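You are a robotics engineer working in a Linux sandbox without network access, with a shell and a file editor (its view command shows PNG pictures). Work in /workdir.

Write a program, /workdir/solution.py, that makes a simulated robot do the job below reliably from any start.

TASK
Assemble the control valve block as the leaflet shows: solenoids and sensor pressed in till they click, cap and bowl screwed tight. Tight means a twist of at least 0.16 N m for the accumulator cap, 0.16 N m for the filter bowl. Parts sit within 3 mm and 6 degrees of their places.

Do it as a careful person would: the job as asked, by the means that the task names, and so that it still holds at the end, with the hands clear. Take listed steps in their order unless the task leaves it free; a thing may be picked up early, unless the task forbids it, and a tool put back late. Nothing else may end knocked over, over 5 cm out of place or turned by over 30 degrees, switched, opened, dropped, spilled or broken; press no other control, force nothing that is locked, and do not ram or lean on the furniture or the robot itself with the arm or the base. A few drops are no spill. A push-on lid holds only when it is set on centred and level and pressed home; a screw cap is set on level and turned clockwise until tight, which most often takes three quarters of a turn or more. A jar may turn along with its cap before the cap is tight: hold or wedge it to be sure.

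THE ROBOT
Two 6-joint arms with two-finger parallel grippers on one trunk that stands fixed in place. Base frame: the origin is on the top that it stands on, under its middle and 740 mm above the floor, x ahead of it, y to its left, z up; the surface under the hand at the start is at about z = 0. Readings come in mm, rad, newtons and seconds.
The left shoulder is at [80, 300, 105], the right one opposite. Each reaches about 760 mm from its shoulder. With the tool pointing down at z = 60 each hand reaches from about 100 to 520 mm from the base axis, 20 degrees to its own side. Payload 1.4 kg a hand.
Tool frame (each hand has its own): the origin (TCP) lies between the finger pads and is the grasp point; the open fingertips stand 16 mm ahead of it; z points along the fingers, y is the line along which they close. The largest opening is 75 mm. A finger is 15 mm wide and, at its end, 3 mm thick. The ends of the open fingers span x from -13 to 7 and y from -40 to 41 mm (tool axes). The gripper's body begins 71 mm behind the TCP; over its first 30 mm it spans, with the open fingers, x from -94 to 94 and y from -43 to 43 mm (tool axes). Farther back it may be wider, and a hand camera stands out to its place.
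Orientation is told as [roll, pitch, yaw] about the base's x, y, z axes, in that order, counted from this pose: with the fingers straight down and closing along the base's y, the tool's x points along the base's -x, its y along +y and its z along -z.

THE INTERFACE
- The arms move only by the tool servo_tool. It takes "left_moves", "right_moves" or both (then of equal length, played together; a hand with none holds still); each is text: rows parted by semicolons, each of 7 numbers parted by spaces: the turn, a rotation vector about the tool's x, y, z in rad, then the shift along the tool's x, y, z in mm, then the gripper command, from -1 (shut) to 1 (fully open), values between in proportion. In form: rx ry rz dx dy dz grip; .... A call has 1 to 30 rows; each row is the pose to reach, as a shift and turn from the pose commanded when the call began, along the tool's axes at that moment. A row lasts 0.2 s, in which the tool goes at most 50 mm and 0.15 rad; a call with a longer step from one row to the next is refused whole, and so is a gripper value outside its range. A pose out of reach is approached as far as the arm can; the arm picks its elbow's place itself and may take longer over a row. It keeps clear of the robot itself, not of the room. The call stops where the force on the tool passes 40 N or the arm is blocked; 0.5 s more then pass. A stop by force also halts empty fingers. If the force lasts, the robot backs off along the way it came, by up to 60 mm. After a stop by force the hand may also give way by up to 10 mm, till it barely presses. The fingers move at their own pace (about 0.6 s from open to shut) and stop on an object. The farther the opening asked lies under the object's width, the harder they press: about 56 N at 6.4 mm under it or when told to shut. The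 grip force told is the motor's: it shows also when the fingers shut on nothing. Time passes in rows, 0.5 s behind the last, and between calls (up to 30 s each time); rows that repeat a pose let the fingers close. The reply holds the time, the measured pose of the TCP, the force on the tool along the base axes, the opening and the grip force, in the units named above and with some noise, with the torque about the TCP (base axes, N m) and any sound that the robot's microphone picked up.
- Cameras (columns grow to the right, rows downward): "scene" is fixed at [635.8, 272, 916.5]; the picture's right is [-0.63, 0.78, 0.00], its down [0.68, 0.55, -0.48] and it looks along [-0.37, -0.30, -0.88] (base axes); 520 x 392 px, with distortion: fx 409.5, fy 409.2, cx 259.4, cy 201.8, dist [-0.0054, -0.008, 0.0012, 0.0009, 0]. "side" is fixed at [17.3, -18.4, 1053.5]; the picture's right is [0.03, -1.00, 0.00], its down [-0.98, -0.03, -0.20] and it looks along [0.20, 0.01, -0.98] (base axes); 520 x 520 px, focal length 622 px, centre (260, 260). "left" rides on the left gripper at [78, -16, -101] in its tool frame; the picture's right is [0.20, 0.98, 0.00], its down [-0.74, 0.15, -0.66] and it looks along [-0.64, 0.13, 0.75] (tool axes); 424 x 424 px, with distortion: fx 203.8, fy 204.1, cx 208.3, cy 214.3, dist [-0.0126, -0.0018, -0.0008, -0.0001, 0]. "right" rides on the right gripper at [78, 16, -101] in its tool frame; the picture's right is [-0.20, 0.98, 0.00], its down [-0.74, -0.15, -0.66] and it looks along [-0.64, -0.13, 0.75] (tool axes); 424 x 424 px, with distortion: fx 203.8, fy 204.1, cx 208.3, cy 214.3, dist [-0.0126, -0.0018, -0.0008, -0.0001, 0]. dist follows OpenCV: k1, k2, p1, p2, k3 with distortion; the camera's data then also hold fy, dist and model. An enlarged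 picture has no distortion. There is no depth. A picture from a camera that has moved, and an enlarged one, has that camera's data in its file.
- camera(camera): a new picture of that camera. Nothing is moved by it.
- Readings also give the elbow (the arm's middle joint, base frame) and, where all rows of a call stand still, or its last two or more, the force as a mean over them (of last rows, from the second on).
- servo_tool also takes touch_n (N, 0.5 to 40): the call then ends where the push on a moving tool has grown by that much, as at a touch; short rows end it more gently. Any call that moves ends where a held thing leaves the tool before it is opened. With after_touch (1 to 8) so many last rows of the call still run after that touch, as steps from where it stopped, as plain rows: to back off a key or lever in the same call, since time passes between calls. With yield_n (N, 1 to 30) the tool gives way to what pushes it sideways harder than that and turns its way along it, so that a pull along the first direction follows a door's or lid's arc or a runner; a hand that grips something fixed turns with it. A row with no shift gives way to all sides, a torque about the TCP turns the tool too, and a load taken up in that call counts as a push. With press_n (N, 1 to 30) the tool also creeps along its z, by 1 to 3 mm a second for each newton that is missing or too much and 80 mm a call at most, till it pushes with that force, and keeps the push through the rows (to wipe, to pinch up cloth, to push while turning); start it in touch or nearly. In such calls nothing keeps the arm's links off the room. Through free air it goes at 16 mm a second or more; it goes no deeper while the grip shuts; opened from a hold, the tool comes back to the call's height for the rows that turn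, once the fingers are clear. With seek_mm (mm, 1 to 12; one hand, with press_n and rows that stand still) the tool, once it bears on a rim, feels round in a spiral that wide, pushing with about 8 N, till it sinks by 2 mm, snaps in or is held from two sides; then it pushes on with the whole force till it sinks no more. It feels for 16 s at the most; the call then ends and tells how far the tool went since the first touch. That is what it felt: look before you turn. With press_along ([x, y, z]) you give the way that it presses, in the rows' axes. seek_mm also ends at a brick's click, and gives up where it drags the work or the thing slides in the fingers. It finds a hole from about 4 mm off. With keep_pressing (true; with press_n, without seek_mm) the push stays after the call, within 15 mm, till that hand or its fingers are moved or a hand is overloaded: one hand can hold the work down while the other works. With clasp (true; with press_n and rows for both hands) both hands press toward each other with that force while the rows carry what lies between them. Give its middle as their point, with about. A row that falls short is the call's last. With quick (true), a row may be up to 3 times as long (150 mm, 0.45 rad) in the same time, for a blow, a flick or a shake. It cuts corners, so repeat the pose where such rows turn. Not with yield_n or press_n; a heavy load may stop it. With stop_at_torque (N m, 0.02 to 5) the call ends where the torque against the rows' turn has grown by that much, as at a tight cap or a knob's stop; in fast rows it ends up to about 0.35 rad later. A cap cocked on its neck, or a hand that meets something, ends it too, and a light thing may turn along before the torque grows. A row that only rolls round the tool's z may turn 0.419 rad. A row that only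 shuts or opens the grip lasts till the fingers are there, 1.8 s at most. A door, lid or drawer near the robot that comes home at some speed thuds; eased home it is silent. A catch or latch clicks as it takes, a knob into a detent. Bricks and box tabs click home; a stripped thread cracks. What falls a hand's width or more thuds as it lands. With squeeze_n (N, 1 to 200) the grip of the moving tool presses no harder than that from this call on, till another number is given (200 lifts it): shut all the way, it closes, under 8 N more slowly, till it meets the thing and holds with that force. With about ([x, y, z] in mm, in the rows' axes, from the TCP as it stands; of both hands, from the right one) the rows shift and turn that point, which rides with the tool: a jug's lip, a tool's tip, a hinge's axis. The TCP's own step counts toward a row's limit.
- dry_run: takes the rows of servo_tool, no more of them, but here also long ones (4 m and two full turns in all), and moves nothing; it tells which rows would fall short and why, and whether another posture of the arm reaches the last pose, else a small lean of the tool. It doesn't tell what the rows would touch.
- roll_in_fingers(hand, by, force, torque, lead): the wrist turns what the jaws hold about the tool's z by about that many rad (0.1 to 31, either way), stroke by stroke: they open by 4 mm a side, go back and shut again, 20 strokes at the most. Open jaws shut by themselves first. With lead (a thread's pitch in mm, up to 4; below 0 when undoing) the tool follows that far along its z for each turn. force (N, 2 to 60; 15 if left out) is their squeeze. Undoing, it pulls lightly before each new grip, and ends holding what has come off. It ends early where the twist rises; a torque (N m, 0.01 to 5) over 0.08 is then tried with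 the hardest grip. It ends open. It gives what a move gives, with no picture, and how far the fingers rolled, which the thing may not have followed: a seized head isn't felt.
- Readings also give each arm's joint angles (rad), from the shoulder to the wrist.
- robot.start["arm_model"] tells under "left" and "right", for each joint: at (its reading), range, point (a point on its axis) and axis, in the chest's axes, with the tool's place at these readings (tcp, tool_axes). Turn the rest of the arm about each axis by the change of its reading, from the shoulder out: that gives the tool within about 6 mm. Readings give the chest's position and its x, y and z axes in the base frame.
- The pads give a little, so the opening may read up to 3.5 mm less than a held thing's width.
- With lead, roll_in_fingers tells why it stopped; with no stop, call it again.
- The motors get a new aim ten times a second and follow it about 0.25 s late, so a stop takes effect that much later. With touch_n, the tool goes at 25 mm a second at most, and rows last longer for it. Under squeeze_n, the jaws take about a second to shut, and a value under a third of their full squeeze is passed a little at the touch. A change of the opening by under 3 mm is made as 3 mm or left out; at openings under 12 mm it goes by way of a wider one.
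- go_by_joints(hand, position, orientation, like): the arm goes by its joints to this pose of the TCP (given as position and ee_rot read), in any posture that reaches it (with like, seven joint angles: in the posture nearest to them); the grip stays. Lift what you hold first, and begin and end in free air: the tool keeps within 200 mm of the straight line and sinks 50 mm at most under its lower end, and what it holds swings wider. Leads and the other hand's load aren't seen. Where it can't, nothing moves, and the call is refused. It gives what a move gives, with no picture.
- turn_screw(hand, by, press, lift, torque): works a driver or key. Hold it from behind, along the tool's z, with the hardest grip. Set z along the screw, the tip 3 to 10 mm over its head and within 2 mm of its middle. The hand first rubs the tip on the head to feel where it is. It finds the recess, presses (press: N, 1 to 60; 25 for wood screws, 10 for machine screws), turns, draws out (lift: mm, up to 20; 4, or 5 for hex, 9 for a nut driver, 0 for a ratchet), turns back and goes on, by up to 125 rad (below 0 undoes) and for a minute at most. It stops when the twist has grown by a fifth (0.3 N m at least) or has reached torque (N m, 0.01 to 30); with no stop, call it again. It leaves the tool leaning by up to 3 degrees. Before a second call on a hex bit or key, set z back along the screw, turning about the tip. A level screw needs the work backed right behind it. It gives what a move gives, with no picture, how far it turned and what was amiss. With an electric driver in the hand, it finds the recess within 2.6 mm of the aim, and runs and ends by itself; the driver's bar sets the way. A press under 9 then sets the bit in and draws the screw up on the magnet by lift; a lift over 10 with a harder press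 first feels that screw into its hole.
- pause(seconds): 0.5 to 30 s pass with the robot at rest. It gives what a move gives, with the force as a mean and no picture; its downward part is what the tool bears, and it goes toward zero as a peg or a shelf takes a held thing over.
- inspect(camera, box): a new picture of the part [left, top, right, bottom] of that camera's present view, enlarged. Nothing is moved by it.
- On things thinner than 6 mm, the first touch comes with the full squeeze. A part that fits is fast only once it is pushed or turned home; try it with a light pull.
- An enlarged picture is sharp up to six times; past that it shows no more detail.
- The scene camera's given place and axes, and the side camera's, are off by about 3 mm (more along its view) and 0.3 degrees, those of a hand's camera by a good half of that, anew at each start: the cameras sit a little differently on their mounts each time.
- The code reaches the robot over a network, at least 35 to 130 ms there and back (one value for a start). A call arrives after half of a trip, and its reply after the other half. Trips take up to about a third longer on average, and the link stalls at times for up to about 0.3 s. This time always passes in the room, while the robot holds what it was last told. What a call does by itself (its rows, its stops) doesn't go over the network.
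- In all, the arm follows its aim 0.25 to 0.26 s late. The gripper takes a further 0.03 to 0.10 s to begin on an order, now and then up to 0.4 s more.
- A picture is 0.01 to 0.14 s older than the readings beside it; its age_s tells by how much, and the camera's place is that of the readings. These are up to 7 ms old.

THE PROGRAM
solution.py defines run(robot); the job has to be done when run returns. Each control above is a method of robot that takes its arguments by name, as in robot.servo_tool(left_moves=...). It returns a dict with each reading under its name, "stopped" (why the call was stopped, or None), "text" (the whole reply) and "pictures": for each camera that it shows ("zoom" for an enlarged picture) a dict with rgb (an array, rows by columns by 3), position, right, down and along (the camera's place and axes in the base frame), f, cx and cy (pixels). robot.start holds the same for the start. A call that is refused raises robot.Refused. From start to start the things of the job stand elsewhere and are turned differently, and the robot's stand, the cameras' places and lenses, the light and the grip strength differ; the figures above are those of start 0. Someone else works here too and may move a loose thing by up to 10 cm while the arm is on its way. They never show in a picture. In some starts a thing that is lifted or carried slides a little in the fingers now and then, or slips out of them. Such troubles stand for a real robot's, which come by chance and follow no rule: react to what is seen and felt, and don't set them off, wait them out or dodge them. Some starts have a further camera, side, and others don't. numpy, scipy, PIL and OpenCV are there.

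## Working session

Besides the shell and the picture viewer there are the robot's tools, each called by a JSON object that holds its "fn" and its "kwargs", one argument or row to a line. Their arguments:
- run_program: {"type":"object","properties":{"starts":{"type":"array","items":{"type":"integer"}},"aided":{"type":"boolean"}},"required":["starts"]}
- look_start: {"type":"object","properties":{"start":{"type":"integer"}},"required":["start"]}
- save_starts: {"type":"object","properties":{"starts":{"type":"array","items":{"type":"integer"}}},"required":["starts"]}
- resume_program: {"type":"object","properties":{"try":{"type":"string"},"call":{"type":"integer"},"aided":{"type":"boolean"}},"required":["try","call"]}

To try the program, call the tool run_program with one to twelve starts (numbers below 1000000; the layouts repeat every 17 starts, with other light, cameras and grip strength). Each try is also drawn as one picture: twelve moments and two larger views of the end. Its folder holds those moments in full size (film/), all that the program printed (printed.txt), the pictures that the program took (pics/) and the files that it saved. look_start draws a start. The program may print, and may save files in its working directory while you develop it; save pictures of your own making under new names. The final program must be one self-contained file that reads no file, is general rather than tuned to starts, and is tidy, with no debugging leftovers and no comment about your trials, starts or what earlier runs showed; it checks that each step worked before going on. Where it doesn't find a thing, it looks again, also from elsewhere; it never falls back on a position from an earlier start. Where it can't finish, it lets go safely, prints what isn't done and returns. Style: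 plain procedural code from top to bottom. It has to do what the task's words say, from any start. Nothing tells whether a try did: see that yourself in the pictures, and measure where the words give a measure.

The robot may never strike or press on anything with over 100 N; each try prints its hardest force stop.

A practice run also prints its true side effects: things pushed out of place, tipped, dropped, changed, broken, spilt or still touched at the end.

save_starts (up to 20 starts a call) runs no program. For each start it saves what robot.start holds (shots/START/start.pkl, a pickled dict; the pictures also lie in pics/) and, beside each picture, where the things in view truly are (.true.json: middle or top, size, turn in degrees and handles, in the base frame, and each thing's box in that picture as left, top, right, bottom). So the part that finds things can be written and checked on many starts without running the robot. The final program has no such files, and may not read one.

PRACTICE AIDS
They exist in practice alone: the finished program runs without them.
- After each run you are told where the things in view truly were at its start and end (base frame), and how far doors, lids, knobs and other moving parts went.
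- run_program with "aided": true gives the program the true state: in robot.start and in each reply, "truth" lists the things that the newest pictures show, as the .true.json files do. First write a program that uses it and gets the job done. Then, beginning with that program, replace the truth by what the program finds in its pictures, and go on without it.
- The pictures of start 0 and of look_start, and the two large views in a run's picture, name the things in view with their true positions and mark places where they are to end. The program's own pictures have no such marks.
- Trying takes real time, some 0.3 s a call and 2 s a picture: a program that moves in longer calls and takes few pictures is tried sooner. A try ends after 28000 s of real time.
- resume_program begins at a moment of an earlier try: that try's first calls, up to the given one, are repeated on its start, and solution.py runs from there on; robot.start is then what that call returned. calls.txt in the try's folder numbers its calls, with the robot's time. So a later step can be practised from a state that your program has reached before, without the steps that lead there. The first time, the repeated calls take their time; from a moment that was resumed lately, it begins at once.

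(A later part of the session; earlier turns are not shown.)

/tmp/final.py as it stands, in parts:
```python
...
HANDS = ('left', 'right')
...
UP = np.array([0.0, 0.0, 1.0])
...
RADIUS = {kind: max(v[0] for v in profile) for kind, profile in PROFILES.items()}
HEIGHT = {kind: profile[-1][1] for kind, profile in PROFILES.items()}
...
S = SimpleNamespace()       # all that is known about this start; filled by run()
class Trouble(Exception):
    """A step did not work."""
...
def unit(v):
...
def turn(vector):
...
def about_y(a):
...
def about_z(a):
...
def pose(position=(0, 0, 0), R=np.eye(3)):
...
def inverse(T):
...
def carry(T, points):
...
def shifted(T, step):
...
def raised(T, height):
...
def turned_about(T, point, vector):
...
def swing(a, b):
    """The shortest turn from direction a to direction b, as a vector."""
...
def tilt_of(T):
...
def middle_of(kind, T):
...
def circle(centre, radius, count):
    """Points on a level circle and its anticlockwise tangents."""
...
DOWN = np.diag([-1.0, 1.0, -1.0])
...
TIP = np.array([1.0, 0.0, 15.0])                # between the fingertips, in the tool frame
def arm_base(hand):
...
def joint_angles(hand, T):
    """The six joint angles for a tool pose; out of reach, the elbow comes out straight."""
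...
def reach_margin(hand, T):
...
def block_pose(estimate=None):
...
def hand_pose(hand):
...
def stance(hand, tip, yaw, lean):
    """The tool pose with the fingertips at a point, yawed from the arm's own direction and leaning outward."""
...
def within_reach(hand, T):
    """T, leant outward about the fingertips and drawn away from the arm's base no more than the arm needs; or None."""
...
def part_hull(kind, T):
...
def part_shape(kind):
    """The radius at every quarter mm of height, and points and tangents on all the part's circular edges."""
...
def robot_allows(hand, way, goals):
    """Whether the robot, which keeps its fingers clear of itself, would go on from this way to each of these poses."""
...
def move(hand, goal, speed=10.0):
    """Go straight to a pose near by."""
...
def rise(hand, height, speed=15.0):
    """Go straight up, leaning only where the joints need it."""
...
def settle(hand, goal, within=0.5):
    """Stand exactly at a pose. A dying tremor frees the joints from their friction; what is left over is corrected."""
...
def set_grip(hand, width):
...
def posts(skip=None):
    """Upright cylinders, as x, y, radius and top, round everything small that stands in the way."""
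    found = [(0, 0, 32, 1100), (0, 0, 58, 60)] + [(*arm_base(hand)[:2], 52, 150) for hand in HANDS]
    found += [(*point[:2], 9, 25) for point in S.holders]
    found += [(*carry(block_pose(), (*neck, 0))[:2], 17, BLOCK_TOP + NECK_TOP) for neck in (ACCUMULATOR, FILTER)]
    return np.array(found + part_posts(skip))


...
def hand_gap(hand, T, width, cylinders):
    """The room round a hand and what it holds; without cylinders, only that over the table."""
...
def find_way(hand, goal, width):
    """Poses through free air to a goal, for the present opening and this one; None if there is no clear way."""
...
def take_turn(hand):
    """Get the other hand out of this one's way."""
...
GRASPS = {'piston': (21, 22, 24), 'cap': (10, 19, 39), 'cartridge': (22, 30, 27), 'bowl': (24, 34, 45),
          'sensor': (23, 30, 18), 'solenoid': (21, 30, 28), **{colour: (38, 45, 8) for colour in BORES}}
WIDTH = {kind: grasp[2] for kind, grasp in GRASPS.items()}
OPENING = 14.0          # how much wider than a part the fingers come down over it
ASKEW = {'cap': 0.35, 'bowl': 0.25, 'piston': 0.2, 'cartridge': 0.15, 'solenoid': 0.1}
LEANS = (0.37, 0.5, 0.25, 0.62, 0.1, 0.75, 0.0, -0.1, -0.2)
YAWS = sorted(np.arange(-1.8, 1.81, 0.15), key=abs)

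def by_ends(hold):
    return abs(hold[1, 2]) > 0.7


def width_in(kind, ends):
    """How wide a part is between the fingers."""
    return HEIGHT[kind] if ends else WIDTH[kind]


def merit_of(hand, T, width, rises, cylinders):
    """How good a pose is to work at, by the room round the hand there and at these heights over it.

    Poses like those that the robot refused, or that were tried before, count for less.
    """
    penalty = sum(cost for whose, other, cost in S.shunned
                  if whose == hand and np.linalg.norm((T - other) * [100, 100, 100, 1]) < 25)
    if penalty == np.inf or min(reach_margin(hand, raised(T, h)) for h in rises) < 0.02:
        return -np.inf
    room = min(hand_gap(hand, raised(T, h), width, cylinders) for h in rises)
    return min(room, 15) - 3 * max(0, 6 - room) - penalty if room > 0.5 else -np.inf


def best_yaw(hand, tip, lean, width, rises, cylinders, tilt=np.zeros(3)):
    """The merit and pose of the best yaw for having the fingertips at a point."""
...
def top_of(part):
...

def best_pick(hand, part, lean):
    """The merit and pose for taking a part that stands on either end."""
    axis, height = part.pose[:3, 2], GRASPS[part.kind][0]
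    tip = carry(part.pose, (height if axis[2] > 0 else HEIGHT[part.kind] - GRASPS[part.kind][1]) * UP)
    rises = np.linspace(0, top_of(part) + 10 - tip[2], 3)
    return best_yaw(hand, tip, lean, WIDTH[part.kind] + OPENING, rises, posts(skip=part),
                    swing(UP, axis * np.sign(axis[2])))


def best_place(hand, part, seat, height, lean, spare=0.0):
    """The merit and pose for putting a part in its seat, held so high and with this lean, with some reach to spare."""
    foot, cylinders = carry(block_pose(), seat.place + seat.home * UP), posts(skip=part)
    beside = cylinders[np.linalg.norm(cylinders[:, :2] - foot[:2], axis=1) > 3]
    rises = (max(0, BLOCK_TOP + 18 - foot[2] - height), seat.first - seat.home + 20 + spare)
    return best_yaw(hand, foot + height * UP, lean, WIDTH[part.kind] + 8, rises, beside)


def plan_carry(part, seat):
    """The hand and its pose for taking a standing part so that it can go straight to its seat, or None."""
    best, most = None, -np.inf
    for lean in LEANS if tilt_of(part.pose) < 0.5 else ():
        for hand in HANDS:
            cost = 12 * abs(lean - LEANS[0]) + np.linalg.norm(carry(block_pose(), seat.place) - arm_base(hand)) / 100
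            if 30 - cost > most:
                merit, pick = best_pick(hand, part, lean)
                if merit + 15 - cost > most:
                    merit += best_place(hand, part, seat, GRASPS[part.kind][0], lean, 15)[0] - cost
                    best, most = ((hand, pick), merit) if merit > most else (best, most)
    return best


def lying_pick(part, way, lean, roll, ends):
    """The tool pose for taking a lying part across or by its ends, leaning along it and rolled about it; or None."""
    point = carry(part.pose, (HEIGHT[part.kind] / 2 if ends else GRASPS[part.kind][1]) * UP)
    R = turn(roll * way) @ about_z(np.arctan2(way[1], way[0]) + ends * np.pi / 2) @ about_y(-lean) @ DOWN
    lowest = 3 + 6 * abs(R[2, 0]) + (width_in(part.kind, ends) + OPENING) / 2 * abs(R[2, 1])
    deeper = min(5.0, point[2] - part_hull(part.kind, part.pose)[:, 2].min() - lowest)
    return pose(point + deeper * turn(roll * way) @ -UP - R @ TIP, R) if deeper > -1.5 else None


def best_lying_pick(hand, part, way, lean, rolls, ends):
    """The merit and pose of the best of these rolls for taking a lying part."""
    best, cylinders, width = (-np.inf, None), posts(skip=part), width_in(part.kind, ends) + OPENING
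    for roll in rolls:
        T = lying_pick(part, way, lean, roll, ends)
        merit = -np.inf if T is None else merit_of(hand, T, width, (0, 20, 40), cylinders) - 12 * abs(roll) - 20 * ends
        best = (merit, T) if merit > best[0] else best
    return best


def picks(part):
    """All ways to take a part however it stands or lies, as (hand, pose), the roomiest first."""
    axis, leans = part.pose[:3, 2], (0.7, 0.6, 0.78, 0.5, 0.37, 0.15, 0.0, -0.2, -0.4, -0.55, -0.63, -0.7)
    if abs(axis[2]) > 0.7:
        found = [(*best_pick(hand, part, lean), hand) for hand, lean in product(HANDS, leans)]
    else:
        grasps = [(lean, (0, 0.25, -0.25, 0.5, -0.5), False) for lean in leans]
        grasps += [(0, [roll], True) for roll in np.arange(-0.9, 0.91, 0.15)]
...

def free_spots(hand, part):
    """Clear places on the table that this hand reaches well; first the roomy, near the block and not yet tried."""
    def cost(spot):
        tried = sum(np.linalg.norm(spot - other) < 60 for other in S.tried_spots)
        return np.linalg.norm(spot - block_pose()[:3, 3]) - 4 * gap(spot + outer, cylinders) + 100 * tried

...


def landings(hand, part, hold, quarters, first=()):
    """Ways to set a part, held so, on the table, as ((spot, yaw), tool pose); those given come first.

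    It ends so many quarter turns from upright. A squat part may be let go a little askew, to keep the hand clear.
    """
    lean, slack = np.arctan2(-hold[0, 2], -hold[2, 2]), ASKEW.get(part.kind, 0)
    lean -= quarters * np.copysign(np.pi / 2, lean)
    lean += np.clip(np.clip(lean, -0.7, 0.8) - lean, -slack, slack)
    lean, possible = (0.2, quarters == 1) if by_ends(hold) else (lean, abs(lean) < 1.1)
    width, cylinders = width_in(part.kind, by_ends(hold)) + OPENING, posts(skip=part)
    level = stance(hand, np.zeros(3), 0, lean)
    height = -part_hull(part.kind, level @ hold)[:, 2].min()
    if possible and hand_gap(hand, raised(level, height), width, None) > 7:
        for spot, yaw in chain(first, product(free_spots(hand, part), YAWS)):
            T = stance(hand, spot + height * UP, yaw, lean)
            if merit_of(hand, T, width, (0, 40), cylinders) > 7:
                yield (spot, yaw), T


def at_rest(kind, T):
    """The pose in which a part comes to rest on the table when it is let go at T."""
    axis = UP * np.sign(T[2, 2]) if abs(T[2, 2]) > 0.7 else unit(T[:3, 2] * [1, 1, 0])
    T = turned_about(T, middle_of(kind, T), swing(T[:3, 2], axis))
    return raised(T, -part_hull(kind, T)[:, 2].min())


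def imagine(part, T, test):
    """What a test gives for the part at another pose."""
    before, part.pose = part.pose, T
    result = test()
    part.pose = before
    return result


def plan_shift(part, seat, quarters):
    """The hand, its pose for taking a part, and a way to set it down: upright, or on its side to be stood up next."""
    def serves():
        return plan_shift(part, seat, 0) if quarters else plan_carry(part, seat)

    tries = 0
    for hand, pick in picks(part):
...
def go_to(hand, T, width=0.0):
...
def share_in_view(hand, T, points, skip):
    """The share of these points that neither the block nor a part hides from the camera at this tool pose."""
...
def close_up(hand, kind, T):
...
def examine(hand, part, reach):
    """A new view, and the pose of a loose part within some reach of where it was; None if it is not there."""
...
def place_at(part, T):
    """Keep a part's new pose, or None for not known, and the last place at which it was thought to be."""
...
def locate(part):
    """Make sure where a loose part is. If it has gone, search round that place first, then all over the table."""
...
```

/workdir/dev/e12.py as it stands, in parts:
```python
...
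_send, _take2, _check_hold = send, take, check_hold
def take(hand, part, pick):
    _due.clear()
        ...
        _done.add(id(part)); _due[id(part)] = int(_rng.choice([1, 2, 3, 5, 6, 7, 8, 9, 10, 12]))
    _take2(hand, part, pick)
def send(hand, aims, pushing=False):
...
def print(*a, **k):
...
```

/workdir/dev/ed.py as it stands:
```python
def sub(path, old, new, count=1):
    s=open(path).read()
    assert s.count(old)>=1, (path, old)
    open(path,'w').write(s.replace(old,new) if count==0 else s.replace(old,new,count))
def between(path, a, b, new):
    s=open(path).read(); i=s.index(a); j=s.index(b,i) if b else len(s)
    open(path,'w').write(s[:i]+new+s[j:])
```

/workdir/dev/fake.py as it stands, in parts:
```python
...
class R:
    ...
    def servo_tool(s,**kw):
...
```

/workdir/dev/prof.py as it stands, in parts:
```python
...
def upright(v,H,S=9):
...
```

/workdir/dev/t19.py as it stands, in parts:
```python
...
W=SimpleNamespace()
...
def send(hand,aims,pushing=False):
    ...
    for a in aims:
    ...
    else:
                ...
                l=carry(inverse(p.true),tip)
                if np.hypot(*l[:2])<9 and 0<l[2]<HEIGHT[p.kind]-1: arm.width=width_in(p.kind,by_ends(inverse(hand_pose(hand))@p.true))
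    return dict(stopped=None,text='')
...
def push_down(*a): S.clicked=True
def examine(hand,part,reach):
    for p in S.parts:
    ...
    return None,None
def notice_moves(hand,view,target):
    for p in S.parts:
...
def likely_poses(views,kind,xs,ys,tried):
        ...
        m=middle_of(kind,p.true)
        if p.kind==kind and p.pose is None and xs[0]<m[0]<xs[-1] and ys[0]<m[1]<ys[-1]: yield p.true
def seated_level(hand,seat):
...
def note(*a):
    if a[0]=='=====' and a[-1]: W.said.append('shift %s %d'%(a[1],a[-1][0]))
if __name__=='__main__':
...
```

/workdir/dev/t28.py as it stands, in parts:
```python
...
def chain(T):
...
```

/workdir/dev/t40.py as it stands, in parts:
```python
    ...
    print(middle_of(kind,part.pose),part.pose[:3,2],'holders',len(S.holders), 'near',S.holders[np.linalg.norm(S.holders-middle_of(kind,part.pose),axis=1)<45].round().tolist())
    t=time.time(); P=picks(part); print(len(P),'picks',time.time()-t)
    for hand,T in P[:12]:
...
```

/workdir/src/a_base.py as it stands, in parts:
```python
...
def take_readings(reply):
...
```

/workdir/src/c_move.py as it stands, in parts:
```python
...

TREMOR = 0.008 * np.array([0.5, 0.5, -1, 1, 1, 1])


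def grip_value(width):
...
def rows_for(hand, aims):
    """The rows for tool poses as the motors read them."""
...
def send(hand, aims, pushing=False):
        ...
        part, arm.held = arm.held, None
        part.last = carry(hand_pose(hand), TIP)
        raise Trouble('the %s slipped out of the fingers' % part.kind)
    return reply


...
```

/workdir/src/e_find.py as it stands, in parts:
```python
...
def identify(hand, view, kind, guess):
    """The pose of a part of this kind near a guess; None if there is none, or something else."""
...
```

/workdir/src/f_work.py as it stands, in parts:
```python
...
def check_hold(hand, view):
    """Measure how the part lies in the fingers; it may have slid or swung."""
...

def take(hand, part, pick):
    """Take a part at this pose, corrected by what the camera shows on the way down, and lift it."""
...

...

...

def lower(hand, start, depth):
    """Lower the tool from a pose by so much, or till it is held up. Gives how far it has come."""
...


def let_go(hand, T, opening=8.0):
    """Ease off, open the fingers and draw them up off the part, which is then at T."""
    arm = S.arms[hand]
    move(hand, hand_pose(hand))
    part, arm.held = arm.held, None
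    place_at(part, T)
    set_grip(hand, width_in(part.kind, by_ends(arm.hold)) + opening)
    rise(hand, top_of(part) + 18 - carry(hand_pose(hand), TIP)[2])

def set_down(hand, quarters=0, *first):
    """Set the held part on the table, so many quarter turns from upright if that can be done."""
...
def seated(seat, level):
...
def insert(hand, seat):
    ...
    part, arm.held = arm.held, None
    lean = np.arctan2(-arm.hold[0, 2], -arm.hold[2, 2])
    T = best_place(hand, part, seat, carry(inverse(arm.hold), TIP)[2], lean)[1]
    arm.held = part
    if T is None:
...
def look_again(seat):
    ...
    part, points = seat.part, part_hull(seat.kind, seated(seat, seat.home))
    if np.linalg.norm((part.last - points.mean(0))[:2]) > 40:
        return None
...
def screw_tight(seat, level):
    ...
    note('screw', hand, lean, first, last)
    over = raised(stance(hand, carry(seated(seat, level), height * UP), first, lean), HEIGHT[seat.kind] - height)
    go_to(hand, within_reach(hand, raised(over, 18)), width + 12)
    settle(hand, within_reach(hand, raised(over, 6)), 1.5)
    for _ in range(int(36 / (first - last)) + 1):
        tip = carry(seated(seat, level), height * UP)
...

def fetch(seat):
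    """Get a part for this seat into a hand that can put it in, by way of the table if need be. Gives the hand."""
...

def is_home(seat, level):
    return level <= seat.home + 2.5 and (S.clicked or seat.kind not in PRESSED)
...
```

```bash
cd /workdir; for r in 2 3 12 13; do echo "== $r"; awk '/DROP sensor/{f=1} f&&/===== green/{exit} f' runs/036_start$r/notes.txt | grep "DROP\|=====\|TROUBLE\|set down\|measure sensor\|seat " | cut -c1-170 | head -14; done
```

```text
== 2
301 DROP sensor from about [161.49  36.42  76.71]
302 TROUBLE the sensor slipped out of the fingers 
317 measure sensor moved [ 0.6  -0.19 -0.71] at [177.1   46.07  21.29] [-0.  0.  1.] share 0.98 200
320 ===== sensor right [1.25 0.22 1.94 0.61 1.57 0.  ] []
323 measure sensor moved [-0.71 -0.57  0.26] at [177.9   47.    21.55] [-0. -0.  1.] share 0.95 200
328 measure sensor moved [ 0.87  0.46 -0.23] at [178.77  47.46  21.32] [-0. -0.  1.] share 1.00 216
360 seat sensor [0.04 0.06 0.36] [-0.28 -0.1 ] share 0.95 190
== 3
756 DROP sensor from about [ 447.29 -114.64   81.7 ]
757 TROUBLE the sensor slipped out of the fingers 
773 measure sensor moved [ 0.36 -0.42 -0.55] at [ 451.36 -121.11   21.45] [-0.  0.  1.] share 0.95 194
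775 ===== sensor right [ 0.41  0.46  1.6   0.72  1.46 -0.3 ] []
778 measure sensor moved [-0.17 -0.43  0.29] at [ 451.19 -120.05   21.74] [-0. -0.  1.] share 0.96 201
783 measure sensor moved [ 0.65 -0.08 -0.13] at [ 451.83 -120.13   21.61] [-0. -0.  1.] share 0.94 203
818 seat sensor [ 0.02 -0.01  0.5 ] [-0.22 -0.11] share 0.96 183
== 12
786 DROP sensor from about [ 249.7  -371.83   81.8 ]
787 TROUBLE the sensor slipped out of the fingers 
800 measure sensor moved [-0.   -0.29  0.24] at [ 238.   -366.68   22.24] [-0.  0.  1.] share 0.85 176
802 ===== sensor right [-0.45 -0.42  2.5   0.82  1.3  -0.81] []
805 measure sensor moved [-0.36  0.34 -0.09] at [ 237.64 -366.35   22.15] [-0. -0.  1.] share 0.90 188
809 measure sensor moved [-0.95 -0.62  0.24] at [ 238.18 -365.47   22.38] [-0. -0.  1.] share 0.90 192
838 seat sensor [0.08 0.13 0.38] [-0.25  0.02] share 0.85 160
== 13
380 DROP sensor from about [185.91 112.64  64.53]
381 TROUBLE the sensor slipped out of the fingers 
396 measure sensor moved [ 0.    0.56 -0.16] at [194.5  117.54  10.34] [-0.01  1.   -0.  ] share 0.71 160
399 ===== sensor right [ 1.27  0.76  1.18  1.06  1.53 -0.27] [1, (array([ 320.  , -344.04,    0.  ]), np.float64(-1.3500000000000003))]
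402 measure sensor moved [ 0.3  -0.59 -0.01] at [194.76 116.75  10.43] [ 0.03  1.   -0.09] share 0.86 175
406 measure sensor moved [ 0.59 -1.21  0.02] at [195.35 117.04  10.45] [ 0.03  1.   -0.1 ] share 0.80 155
418 set down [ 317.76 -312.75    9.88] [ 0.06 -1.    0.  ]
424 measure sensor moved [-1.21 -0.45  0.27] at [ 319.34 -335.17   10.77] [ 0. -1. -0.] share 0.61 132
426 ===== sensor right [-0.23  0.05  2.18  0.87  1.71  1.28] [1, (array([ 460.  , -169.04,    0.  ]), np.float64(-1.8))]
429 measure sensor moved [ 0.73 -0.68 -0.54] at [ 319.96 -335.1    10.4 ] [ 0.06 -0.99 -0.09] share 0.84 171
433 measure sensor moved [ 0.43  0.49 -0.09] at [ 320.39 -334.61   10.31] [ 0.06 -0.99 -0.09] share 0.84 162
446 set down [ 456.91 -139.44    9.86] [ 0.08 -1.   -0.  ]
452 measure sensor moved [-0.41  0.21  0.36] at [ 458.33 -164.16   10.86] [ 0.03 -1.   -0.  ] share 0.66 152
454 ===== sensor right [0.27 0.61 1.42 1.14 1.72 1.77] [1, (array([ 320.  , -274.04,    0.  ]), np.float64(-1.3500000000000003))]
```

```bash
cd /workdir; cat > /tmp/edit5.py <<'EOF'
from ed import *
p='src/d_plan.py'
between(p,'def by_ends','def merit_of','''def by_ends(hold):
    return abs(hold[1, 2]) > 0.7


def lean_for(hold):
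    """The lean at which the hand has a part, held so, upright."""
    return np.arctan2(-hold[0, 2], -hold[2, 2])


def grasp_of(hand, T, width, opening):
    """A way to take a part: the hand, its pose, the part's width between the fingers, and their opening."""
    return SimpleNamespace(hand=hand, pose=T, width=width, opening=width + opening)


''')
sub(p,"""OPENING = 14.0          # how much wider than a part the fingers come down over it
""","""WIDE, NARROW = 14.0, 7.0        # how much wider than a part the fingers come down over it
""")
between(p,'def best_pick','def best_place','''def best_pick(hand, part, lean, opening):
    """The merit and grasp for taking a part that stands on either end."""
    axis, (height, other, width) = part.pose[:3, 2], GRASPS[part.kind]
    tip = carry(part.pose, (height if axis[2] > 0 else HEIGHT[part.kind] - other) * UP)
    rises = np.linspace(0, top_of(part) + 10 - tip[2], 3)
    merit, T = best_yaw(hand, tip, lean, width + opening, rises, posts(skip=part), swing(UP, axis * np.sign(axis[2])))
    return merit, grasp_of(hand, T, width, opening)


''')
between(p,'def plan_carry','def free_spots','''def plan_carry(part, seat):
    """The best grasp for taking a standing part straight to its seat, as a plan; or None."""
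    best, most = None, -np.inf
    for lean in LEANS if tilt_of(part.pose) < 0.5 else ():
        for hand in HANDS:
            cost = 12 * abs(lean - LEANS[0]) + np.linalg.norm(carry(block_pose(), seat.place) - arm_base(hand)) / 100
            if 30 - cost > most:
                merit, grasp = best_pick(hand, part, lean, WIDE)
                if merit + 15 - cost > most:
                    merit += best_place(hand, part, seat, GRASPS[part.kind][0], lean, 15)[0] - cost
                    best, most = ([grasp], merit) if merit > most else (best, most)
    return best


def best_lying_pick(hand, part, opening, way, height, width, across, lean, rolls):
    """The merit and grasp for taking a lying part at a height along it, at the best of these rolls about it.

    The hand is yawed so far across the part's direction, and leans along it.
    """
    best, cylinders, point = (-np.inf, None), posts(skip=part), carry(part.pose, height * UP)
    over_ground = point[2] - part_hull(part.kind, part.pose)[:, 2].min()
    for roll in rolls:
        R = turn(roll * way) @ about_z(np.arctan2(way[1], way[0]) + across) @ about_y(-lean) @ DOWN
        deeper = min(5.0, over_ground - 3 - 6 * abs(R[2, 0]) - (width + opening) / 2 * abs(R[2, 1]))
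        T = pose(point + deeper * turn(roll * way) @ -UP - R @ TIP, R)
        if deeper > -1.5:
            merit = merit_of(hand, T, width + opening, (0, 20, 40), cylinders) - 12 * abs(roll) - 13 * across
            best = (merit, grasp_of(hand, T, width, opening)) if merit > best[0] else best
    return best


def grasps_for(part, opening):
    """All ways to take a part however it stands or lies, the roomiest first. The narrow ones lie all along it."""
    kind, axis = part.kind, part.pose[:3, 2]
    leans = (0.7, 0.6, 0.78, 0.5, 0.37, 0.15, 0.0, -0.2, -0.4, -0.55, -0.63, -0.7)
    if abs(axis[2]) > 0.7:
        found = [best_pick(hand, part, lean, opening) for hand, lean in product(HANDS, leans)]
    else:
        thick = np.flatnonzero(part_shape(kind)[0] > 0.85 * RADIUS[kind]) / 4
        places = [GRASPS[kind][1:]]
        places += [(z, 2 * RADIUS[kind]) for z in np.linspace(thick[0] + 6, thick[-1] - 6, 3) if opening == NARROW]
        ways = [(*place, 0, lean, (0, 0.25, -0.25, 0.5, -0.5)) for place, lean in product(places, leans)]
        ways += [(HEIGHT[kind] / 2, HEIGHT[kind], np.pi / 2, 0, [roll]) for roll in np.arange(-0.9, 0.91, 0.15)]
        found = [best_lying_pick(hand, part, opening, sign * axis, *way)
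                 for hand, way, sign in product(HANDS, ways, (1, -1))]
    return [grasp for merit, grasp in sorted(found, key=lambda each: -each[0]) if merit > -np.inf]


''')
between(p,'def landings',None,'''def landings(hand, part, hold, quarters, first=()):
    """Ways to set a part, held so, on the table, as ((spot, yaw), tool pose); those given come first.

    It ends so many quarter turns from upright. A squat part may be let go a little askew, to keep the hand clear.
    """
    lean, slack = lean_for(hold), ASKEW.get(part.kind, 0)
    lean -= quarters * np.copysign(np.pi / 2, lean)
    lean += np.clip(np.clip(lean, -0.7, 0.8) - lean, -slack, slack)
    lean, possible = (0.2, quarters == 1) if by_ends(hold) else (lean, abs(lean) < 1.1)
    width, cylinders = (HEIGHT[part.kind] if by_ends(hold) else 2 * RADIUS[part.kind]) + WIDE, posts(skip=part)
    level = stance(hand, np.zeros(3), 0, lean)
    height = -part_hull(part.kind, level @ hold)[:, 2].min()
    if possible and hand_gap(hand, raised(level, height), width, None) > 7:
        for spot, yaw in chain(first, product(free_spots(hand, part), YAWS)):
            T = stance(hand, spot + height * UP, yaw, lean)
            if merit_of(hand, T, width, (0, 40), cylinders) > 7:
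                yield (spot, yaw), T


def at_rest(kind, T):
    """The pose in which a part comes to rest on the table when it is let go at T."""
    lying = unit(unit(T[:3, 2] * [1, 1, 0]) + LYING_SLOPE.get(kind, 0) * UP)
    T = turned_about(T, middle_of(kind, T), swing(T[:3, 2], UP * np.sign(T[2, 2]) if abs(T[2, 2]) > 0.7 else lying))
    return raised(T, -part_hull(kind, T)[:, 2].min())


def imagine(part, T, test):
    """What a test gives for the part at another pose."""
    before, part.pose = part.pose, T
    result = test()
    part.pose = before
    return result


def plan_direct(part, seat, grasps):
    """Of these grasps, the one that leans least when it puts the part straight into its seat, as a plan; or None."""
    for grasp in sorted(grasps, key=lambda each: abs(lean_for(inverse(each.pose) @ part.pose))):
        hold = inverse(grasp.pose) @ part.pose
        height, lean = carry(inverse(hold), TIP)[2], lean_for(hold)
        if abs(hold[1, 2]) < 0.2 and abs(lean) < 1.2 and height > GRASPS[part.kind][0] - 2:
            if best_place(grasp.hand, part, seat, height, lean, 15)[0] > 0:
                return [grasp]
    return None


def plan_shift(part, seat, grasps, quarters):
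    """A grasp and a way to set the part down with it: upright, or on its side to be stood up next; or None."""
    def serves():
        if not quarters:
            return plan_carry(part, seat)
        later = grasps_for(part, WIDE)
        return plan_shift(part, seat, later, 0) or plan_direct(part, seat, later)

    tries = 0
    for grasp in grasps:
        hold = inverse(grasp.pose) @ part.pose
        for way, T in islice(landings(grasp.hand, part, hold, quarters), 0, 48, 6):
            tries += 1
            if tries < 40 and imagine(part, at_rest(part.kind, T @ hold), serves):
                return [grasp, quarters, way]
    return None


def best_plan(part, seat):
    """The simplest plan for a part: a grasp and, if it must be set down on the way, how; or None."""
    plan = plan_carry(part, seat)
    for opening in (WIDE, NARROW):
        if plan is None:
            grasps = grasps_for(part, opening)
            plan = (plan_shift(part, seat, grasps, 0) or plan_direct(part, seat, grasps)
                    or plan_shift(part, seat, grasps, 1))
    return plan


def over(part, grasp):
    """The pose from which the hand comes down to take a part."""
    return within_reach(grasp.hand, raised(grasp.pose, max(top_of(part) + 25, 70) - carry(grasp.pose, TIP)[2]))


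def plan_fetch(part, seat):
    """The best plan for a part that the robot allows, or None."""
    for _ in range(100):
        plan = best_plan(part, seat)
        if plan is None:
            break
        grasp, hand = plan[0], plan[0].hand
        take_turn(hand)
        if S.arms[hand].grip != grasp.opening:
            set_grip(hand, grasp.opening)
        way = find_way(hand, over(part, grasp), grasp.opening)
        around = [shifted(grasp.pose, step) for step in circle((0, 0, -2), 5, 6)[0]]
        descent = [raised(grasp.pose, h) for h in np.linspace(top_of(part) + 10 - carry(grasp.pose, TIP)[2], 0, 3)]
        allowed = way is not None and robot_allows(hand, way, descent + around)
        S.shunned.append((hand, grasp.pose, 15 if allowed else np.inf))
        if allowed:
            return plan
    return None
''')
sub(p,"LEANS = (","LYING_SLOPE = {'sensor': -0.1}\nLEANS = (")
sub('src/c_move.py',"(*point[:2], 9, 25)","(*point[:2], 6, 21)")
p='src/f_work.py'
between(p,'def take(','def lower','''def take(part, grasp):
    """Take a part with this grasp, corrected by what the camera shows on the way down, and lift it."""
    hand, kind, planned = grasp.hand, part.kind, part.pose
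    arm, above = S.arms[hand], top_of(part) - carry(grasp.pose, TIP)[2]

    def in_view(T):
        return share_in_view(hand, hand_pose(hand), part_hull(kind, T), part) > 0.7

    def goal():
        T = turned_about(grasp.pose, planned[:3, 3], swing(planned[:3, 2], part.pose[:3, 2]))
        return shifted(T, part.pose[:3, 3] - planned[:3, 3])

    go_to(hand, over(part, grasp), grasp.opening)
    if in_view(part.pose):
        place_at(part, examine(hand, part, 6))
    if part.pose is None:
        raise Trouble('the %s is not where it was' % kind)
    if reach_margin(hand, goal()) < -0.03 or hand_gap(hand, goal(), arm.width, posts(skip=part)) < -1:
        raise Trouble('the %s needs another grasp' % kind)
    settle(hand, raised(goal(), above + 8), (grasp.opening - grasp.width) / 9)
    move(hand, raised(goal(), 3))
    T = examine(hand, part, 3) if in_view(part.pose) else None
    part.pose = part.pose if T is None or T[:3, 2] @ planned[:3, 2] < 0.9 else T
    settle(hand, raised(goal(), 1), 0.8)
    set_grip(hand, 0)
    note('width', arm.width)
    if not min(grasp.width, WIDTH[kind]) - 4.5 < arm.width < grasp.width + 1.5:
        set_grip(hand, grasp.opening)
        raise Trouble('the fingers missed the %s' % kind)
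    arm.held, arm.hold, part.pose = part, inverse(hand_pose(hand)) @ part.pose, None
    rise(hand, 40)
    if in_view(hand_pose(hand) @ arm.hold):
        check_hold(hand, close_up(hand, kind, hand_pose(hand) @ arm.hold))


''')
sub(p,"set_grip(hand, width_in(part.kind, by_ends(arm.hold)) + opening)","set_grip(hand, max(arm.width, WIDTH[part.kind]) + opening)")
sub(p,"OPENING","WIDE",0)
sub(p,"""    lean = np.arctan2(-arm.hold[0, 2], -arm.hold[2, 2])
    T = best_place(hand, part, seat, carry(inverse(arm.hold), TIP)[2], lean)[1]
""","""    T = best_place(hand, part, seat, carry(inverse(arm.hold), TIP)[2], lean_for(arm.hold))[1]
""")
sub(p,"""    over = raised(stance(hand, carry(seated(seat, level), height * UP), first, lean), HEIGHT[seat.kind] - height)
    go_to(hand, within_reach(hand, raised(over, 18)), width + 12)
    settle(hand, within_reach(hand, raised(over, 6)), 1.5)
""","""    top = stance(hand, carry(seated(seat, level), HEIGHT[seat.kind] * UP), first, lean)
    go_to(hand, within_reach(hand, raised(top, 18)), width + 12)
    settle(hand, within_reach(hand, raised(top, 6)), 1.5)
""")
between(p,'def fetch','def is_home','''def loose_parts():
    return [part for part in S.parts if not part.fitted]


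def fetch(seat):
    """Get a part for this seat into a hand that can put it in, by way of the table if need be. Gives the hand."""
    part = min([part for part in loose_parts() if part.kind == seat.kind],
               key=lambda part: (part.pose is not None, np.linalg.norm(part.last - seated(seat, 0)[:3, 3])))
    seat.part = part
    for _ in range(4):
        locate(part)
        plan = plan_fetch(part, seat)
        if plan is None:
            for other in loose_parts():
                if other is not part and np.linalg.norm(other.last - part.last) < 110:
                    locate(other)
            raise Trouble('the %s cannot be reached' % seat.kind)
        grasp, *landing = plan
        note('=====', seat.kind, grasp.hand, joint_angles(grasp.hand, grasp.pose), grasp.opening - grasp.width, 'lean %.2f' % lean_for(inverse(grasp.pose) @ part.pose), landing)
        take(part, grasp)
        if not landing:
            return grasp.hand
        set_down(grasp.hand, *landing)
    raise Trouble('the %s does not stay upright' % seat.kind)


''')
sub(p,"points.mean(0))[:2]) > 40","points.mean(0))[:2]) > 130")
EOF
PYTHONPATH=dev python3 /tmp/edit5.py; python3 dev/final.py /tmp/final.py; grep -n "OPENING\|width_in\|over_pick\|picks(" src/*.py
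```

```text
unused top: ['run']
unused local search_rings {'merit'}
unused local sight_block {'eye', 'T'}
undefined take {'width_in', 'OPENING', 'over_pick'}
undefined let_go {'width_in'}
undefined set_down {'OPENING'}
shadows screw_tight {'over'}
undefined put_down_here {'OPENING'}
undefined attempt {'tries'}
unused attrs {None} 2004 lines
src/f_work.py:25:    above, width = top_of(part) - carry(pick, TIP)[2], width_in(kind, by_ends(inverse(pick) @ planned))
src/f_work.py:34:    go_to(hand, over_pick(hand, part, pick), width + OPENING)
src/f_work.py:49:        set_grip(hand, width + OPENING)
src/f_work.py:76:    set_grip(hand, width_in(part.kind, by_ends(arm.hold)) + opening)
src/f_work.py:102:    let_go(hand, at_rest(part.kind, hand_pose(hand) @ arm.hold), OPENING)
src/f_work.py:367:        let_go(hand, hand_pose(hand) @ arm.hold, OPENING)Traceback (most recent call last):
  File "/tmp/edit5.py", line 179, in <module>
    sub('src/c_move.py',"(*point[:2], 9, 25)","(*point[:2], 6, 21)")
    ~~~^^^^^^^^^^^^^^^^^^^^^^^^^^^^^^^^^^^^^^^^^^^^^^^^^^^^^^^^^^^^^
  File "/workdir/dev/ed.py", line 3, in sub
    assert s.count(old)>=1, (path, old)
           ^^^^^^^^^^^^^^^
AssertionError: ('src/c_move.py', '(*point[:2], 9, 25)')
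```

```bash
cd /workdir; grep -n "9, 25)" src/*.py; python3 - <<'EOF'
s=open('/tmp/edit5.py').read()
i=s.index("sub('src/c_move.py'")
open('/tmp/edit5b.py','w').write("from ed import *\n"+s[i:].replace("src/c_move.py","src/d_plan.py"))
EOF
PYTHONPATH=dev python3 /tmp/edit5b.py; python3 dev/final.py /tmp/final.py; grep -n "OPENING\|width_in\|over_pick\|picks(" src/*.py; grep -n "def " src/c_move.py | head -30
```

```text
src/d_plan.py:26:    found += [(*point[:2], 9, 25) for point in S.holders]
unused top: ['run']
unused local search_rings {'merit'}
unused local sight_block {'T', 'eye'}
undefined attempt {'tries'}
unused attrs {None} 2013 lines
8:def grip_value(width):
12:def rows_for(hand, aims):
20:def aims_for(hand, poses):
24:def robot_allows(hand, way, goals):
33:def send(hand, aims, pushing=False):
48:def paced(start, poses, speed):
64:def follow(hand, poses, speed=40.0):
74:def arc(hand, start, end):
96:def move(hand, goal, speed=10.0):
102:def rise(hand, height, speed=15.0):
109:def settle(hand, goal, within=0.5):
127:def ease_off(hand):
132:def push_down(hand, force):
143:def set_grip(hand, width):
148:def begin(robot):
```

```bash
cd /workdir; cat > /tmp/edit6.py <<'EOF'
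from ed import *
sub('src/c_move.py',"""    arm = S.arms[hand]
    reply = take_readings(S.robot.servo_tool(**rows_for(hand, aims)))
""","""    arm, start = S.arms[hand], carry(hand_pose(hand), TIP)
    reply = take_readings(S.robot.servo_tool(**rows_for(hand, aims)))
""")
sub('src/c_move.py',"""        part.last = carry(hand_pose(hand), TIP)
""","""        way = carry(hand_pose(hand), TIP) - start
        part.last = start + unit(way) * max(0.0, np.linalg.norm(way) - OVERRUN)
""")
sub('src/c_move.py',"""TREMOR = 0.008 * np.array([0.5, 0.5, -1, 1, 1, 1])
""","""TREMOR = 0.008 * np.array([0.5, 0.5, -1, 1, 1, 1])
OVERRUN = 70.0          # how far the hand goes on after it has lost what it held
""")
sub('src/f_work.py',"points.mean(0))[:2]) > 130","points.mean(0))[:2]) > (130 if part.pose is None else 40)")
p='dev/t19.py'
sub(p,"arm.width=width_in(p.kind,by_ends(inverse(hand_pose(hand))@p.true))","arm.width=HEIGHT[p.kind] if by_ends(inverse(hand_pose(hand))@p.true) else 2*part_shape(p.kind)[0][max(0,int(4*l[2])-16):int(4*l[2])+16].max()-1")
between(p,"def examine","def notice_moves","""def identify(hand,view,kind,guess,reach=15):
    for p in S.parts:
        if p.kind==kind and np.linalg.norm(middle_of(kind,p.true)-middle_of(kind,guess))<reach: return p.true
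def examine(hand,part,reach): return identify(hand,None,part.kind,part.pose,reach+3)
def best_shift(view,part,reach): return 1,part.pose
""")
sub(p,"if p.kind==kind and p.pose is None and xs[0]","if p.kind==kind and p.pose is None and len(xs) and len(ys) and xs[0]")
sub(p,"""    if a[0]=='=====' and a[-1]: W.said.append('shift %s %d'%(a[1],a[-1][0]))""","""    if a[0]=='=====' and (a[-1] or a[4]<10 or abs(float(a[5][5:])-.3)>.5): W.said.append('%s %s%s'%(a[1],'shift %d'%a[-1][0] if a[-1] else a[5],' narrow'*int(a[4]<10)))""")
sub('dev/e12.py',"def take(hand, part, pick):","def take(part, grasp):")
sub('dev/e12.py',"_take2(hand, part, pick)","_take2(part, grasp)")
between('dev/t40.py',"    t=time.time(); P=picks",None,"""    for op in (WIDE,NARROW):
        t=time.time(); P=grasps_for(part,op); print(op,len(P),'grasps',time.time()-t)
        for G in P[:6]:
            hold=inverse(G.pose)@part.pose
            print('  ',G.hand,G.pose[:3,2],'ends',by_ends(hold),'h %.0f'%carry(inverse(hold),TIP)[2],'lean %.2f'%lean_for(hold),'gap %.1f'%hand_gap(G.hand,G.pose,G.opening,posts(skip=part)),[len(list(islice(landings(G.hand,part,hold,q),50))) for q in (0,1)])
        t=time.time(); print('  direct',plan_direct(part,seat,P) is not None,time.time()-t)
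        for q in (0,1):
            t=time.time(); r=plan_shift(part,seat,P,q); print('  shift',q,r and r[0].hand,time.time()-t)
""")
EOF
PYTHONPATH=dev python3 /tmp/edit6.py; cd dev; (for c in "036_start3 117 piston" "036_start3 1337 blue" "036_start3 1399 yellow"; do echo "#### $c"; python3 t40.py $c; done > /tmp/o1.txt 2>&1) & (for c in "036_start10 931 red" "036_start10 507 sensor" "035_start86 $(ls ../runs/035_start86/state_* | sed 's/.*_//;s/.pkl//' | sort -n | tail -3 | head -1) cap"; do echo "#### $c"; python3 t40.py $c; done > /tmp/o2.txt 2>&1); wait; cat /tmp/o1.txt /tmp/o2.txt | cut -c1-200
```

```text
#### 036_start3 117 piston
[324.13 337.79  12.27] [0.58 0.81 0.01] holders 137 near [[286.0, 352.0, 14.0], [286.0, 358.0, 14.0]]
14.0 4 grasps 0.34754228591918945
   left [ 0.4   0.16 -0.9 ] ends False h 22 lean 1.93 gap 2.6 [0, 50]
   left [ 0.46  0.26 -0.85] ends False h 22 lean 2.06 gap 1.9 [0, 50]
   left [ 0.29 -0.02 -0.96] ends False h 22 lean 1.71 gap 1.2 [0, 50]
   left [ 0.39 -0.28 -0.88] ends False h 22 lean 1.56 gap 1.2 [0, 50]
  direct False 0.00011849403381347656
  shift 0 None 0.0011754035949707031
  shift 1 left 0.2549612522125244
7.0 12 grasps 1.2819609642028809
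   left [ 0.4   0.16 -0.9 ] ends False h 6 lean 1.93 gap 6.3 [0, 50]
   left [ 0.46  0.26 -0.85] ends False h 17 lean 2.06 gap 3.3 [0, 50]
   left [ 0.46  0.26 -0.85] ends False h 6 lean 2.06 gap 3.3 [0, 50]
   left [ 0.46  0.26 -0.85] ends False h 22 lean 2.06 gap 3.2 [0, 50]
   left [ 0.29 -0.02 -0.96] ends False h 6 lean 1.71 gap 3.2 [0, 50]
   left [ 0.4   0.16 -0.9 ] ends False h 17 lean 1.93 gap 2.6 [0, 50]
  direct False 0.00027441978454589844
  shift 0 None 0.003480195999145508
  shift 1 left 0.2587904930114746
#### 036_start3 1337 blue
[317.98 400.04   8.1 ] [-0.89  0.45 -0.  ] holders 137 near [[274.0, 406.0, 14.0], [280.0, 382.0, 14.0], [280.0, 388.0, 14.0], [280.0, 394.0, 14.0], [280.0, 400.0, 14.0], [280.0, 406.0, 14.0], [280.0,
14.0 0 grasps 0.42916345596313477
  direct False 3.5762786865234375e-06
  shift 0 None 3.337860107421875e-06
  shift 1 None 1.6689300537109375e-06
7.0 33 grasps 1.333200216293335
   left [ 0.33 -0.41 -0.85] ends False h 16 lean -1.07 gap 13.5 [0, 50]
   left [ 0.22 -0.37 -0.9 ] ends False h 16 lean -1.20 gap 13.5 [0, 50]
   left [ 0.02 -0.29 -0.96] ends False h 26 lean -1.42 gap 13.5 [0, 50]
   left [ 0.51 -0.25 -0.83] ends False h 16 lean -0.97 gap 10.2 [0, 50]
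   left [ 0.41 -0.44 -0.8 ] ends False h 6 lean -0.97 gap 13.1 [0, 50]
   left [ 0.33 -0.41 -0.85] ends False h 6 lean -1.07 gap 12.8 [0, 50]
  direct False 0.0007009506225585938
  shift 0 None 0.012033224105834961
  shift 1 left 0.25307512283325195
#### 036_start3 1399 yellow
[226.51  61.17  11.02] [0.98 0.09 0.2 ] holders 137 near []
14.0 0 grasps 0.3159065246582031
  direct False 2.86102294921875e-06
  shift 0 None 3.337860107421875e-06
  shift 1 None 1.430511474609375e-06
7.0 50 grasps 0.8397068977355957
   right [ 0.48  0.04 -0.88] ends False h 6 lean 1.87 gap 13.8 [0, 50]
   left [ 0.  0. -1.] ends False h 6 lean -1.37 gap 13.7 [0, 50]
   left [ 0.48  0.04 -0.88] ends False h 16 lean 1.87 gap 13.2 [0, 50]
   right [ 0.48  0.04 -0.88] ends False h 16 lean 1.87 gap 13.2 [0, 50]
   right [ 0.56  0.05 -0.83] ends False h 16 lean 1.97 gap 12.8 [0, 50]
   left [ 0.36  0.03 -0.93] ends False h 6 lean 1.74 gap 11.4 [0, 50]
  direct False 0.001033782958984375
  shift 0 None 0.015404224395751953
  shift 1 right 0.18842720985412598
#### 036_start10 931 red
[304.95  18.85   5.26] [ 0.  1. -0.] holders 102 near [[280.0, 53.0, 14.0], [286.0, 53.0, 14.0]]
14.0 2 grasps 0.16213417053222656
   left [-0.   -0.15 -0.99] ends False h 45 lean -1.42 gap 2.8 [0, 50]
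   right [ 0.    0.36 -0.93] ends False h 45 lean 1.94 gap 0.5 [0, 50]
  direct False 7.534027099609375e-05
  shift 0 None 0.0007519721984863281
  shift 1 left 0.4015357494354248
7.0 21 grasps 0.4949650764465332
   right [ 0.    0.15 -0.99] ends False h 16 lean 1.72 gap 12.6 [0, 50]
   right [ 0.    0.15 -0.99] ends False h 26 lean 1.72 gap 11.1 [0, 50]
   left [-0.   -0.36 -0.93] ends False h 26 lean -1.20 gap 9.4 [0, 50]
   left [-0.   -0.36 -0.93] ends False h 16 lean -1.20 gap 8.4 [0, 50]
   right [ 0.    0.36 -0.93] ends False h 16 lean 1.94 gap 8.4 [0, 50]
   right [ 0.    0.36 -0.93] ends False h 26 lean 1.94 gap 8.4 [0, 50]
  direct False 0.0004782676696777344
  shift 0 None 0.006604671478271484
  shift 1 right 0.2301175594329834
#### 036_start10 507 sensor
[399.85  80.91  10.47] [-0.95 -0.3   0.  ] holders 102 near []
14.0 22 grasps 0.2684335708618164
   left [ 0.14  0.05 -0.99] ends False h 30 lean -1.42 gap 15.6 [0, 50]
   left [ 0.  0. -1.] ends False h 30 lean -1.57 gap 16.5 [0, 50]
   left [ 0.34  0.11 -0.93] ends False h 30 lean -1.20 gap 14.4 [0, 50]
   right [ 0.34  0.11 -0.93] ends False h 30 lean -1.20 gap 14.4 [0, 50]
   left [ 0.46  0.15 -0.88] ends False h 30 lean -1.07 gap 14.1 [0, 50]
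   right [ 0.46  0.15 -0.88] ends False h 30 lean -1.07 gap 14.1 [0, 50]
  direct False 0.044805288314819336
  shift 0 left 0.09924936294555664
  shift 1 left 0.8405172824859619
7.0 63 grasps 1.021859884262085
   left [ 0.14  0.05 -0.99] ends False h 30 lean -1.42 gap 15.6 [0, 50]
   left [ 0.  0. -1.] ends False h 30 lean -1.57 gap 16.5 [0, 50]
   left [ 0.14  0.05 -0.99] ends False h 18 lean -1.42 gap 15.6 [0, 50]
   left [ 0.  0. -1.] ends False h 18 lean -1.57 gap 16.5 [0, 50]
   left [ 0.14  0.05 -0.99] ends False h 24 lean -1.42 gap 15.6 [0, 50]
   left [ 0.  0. -1.] ends False h 24 lean -1.57 gap 16.5 [0, 50]
  direct False 0.15197300910949707
  shift 0 left 0.13563895225524902
  shift 1 left 0.8006207942962646
#### 035_start86 181 cap
[115.32 264.77  21.89] [-0.45  0.89  0.  ] holders 88 near []
14.0 0 grasps 0.2617006301879883
  direct False 3.5762786865234375e-06
  shift 0 None 4.0531158447265625e-06
  shift 1 None 1.1920928955078125e-06
7.0 0 grasps 0.8858346939086914
  direct False 3.5762786865234375e-06
  shift 0 None 3.5762786865234375e-06
  shift 1 None 9.5367431640625e-07
```

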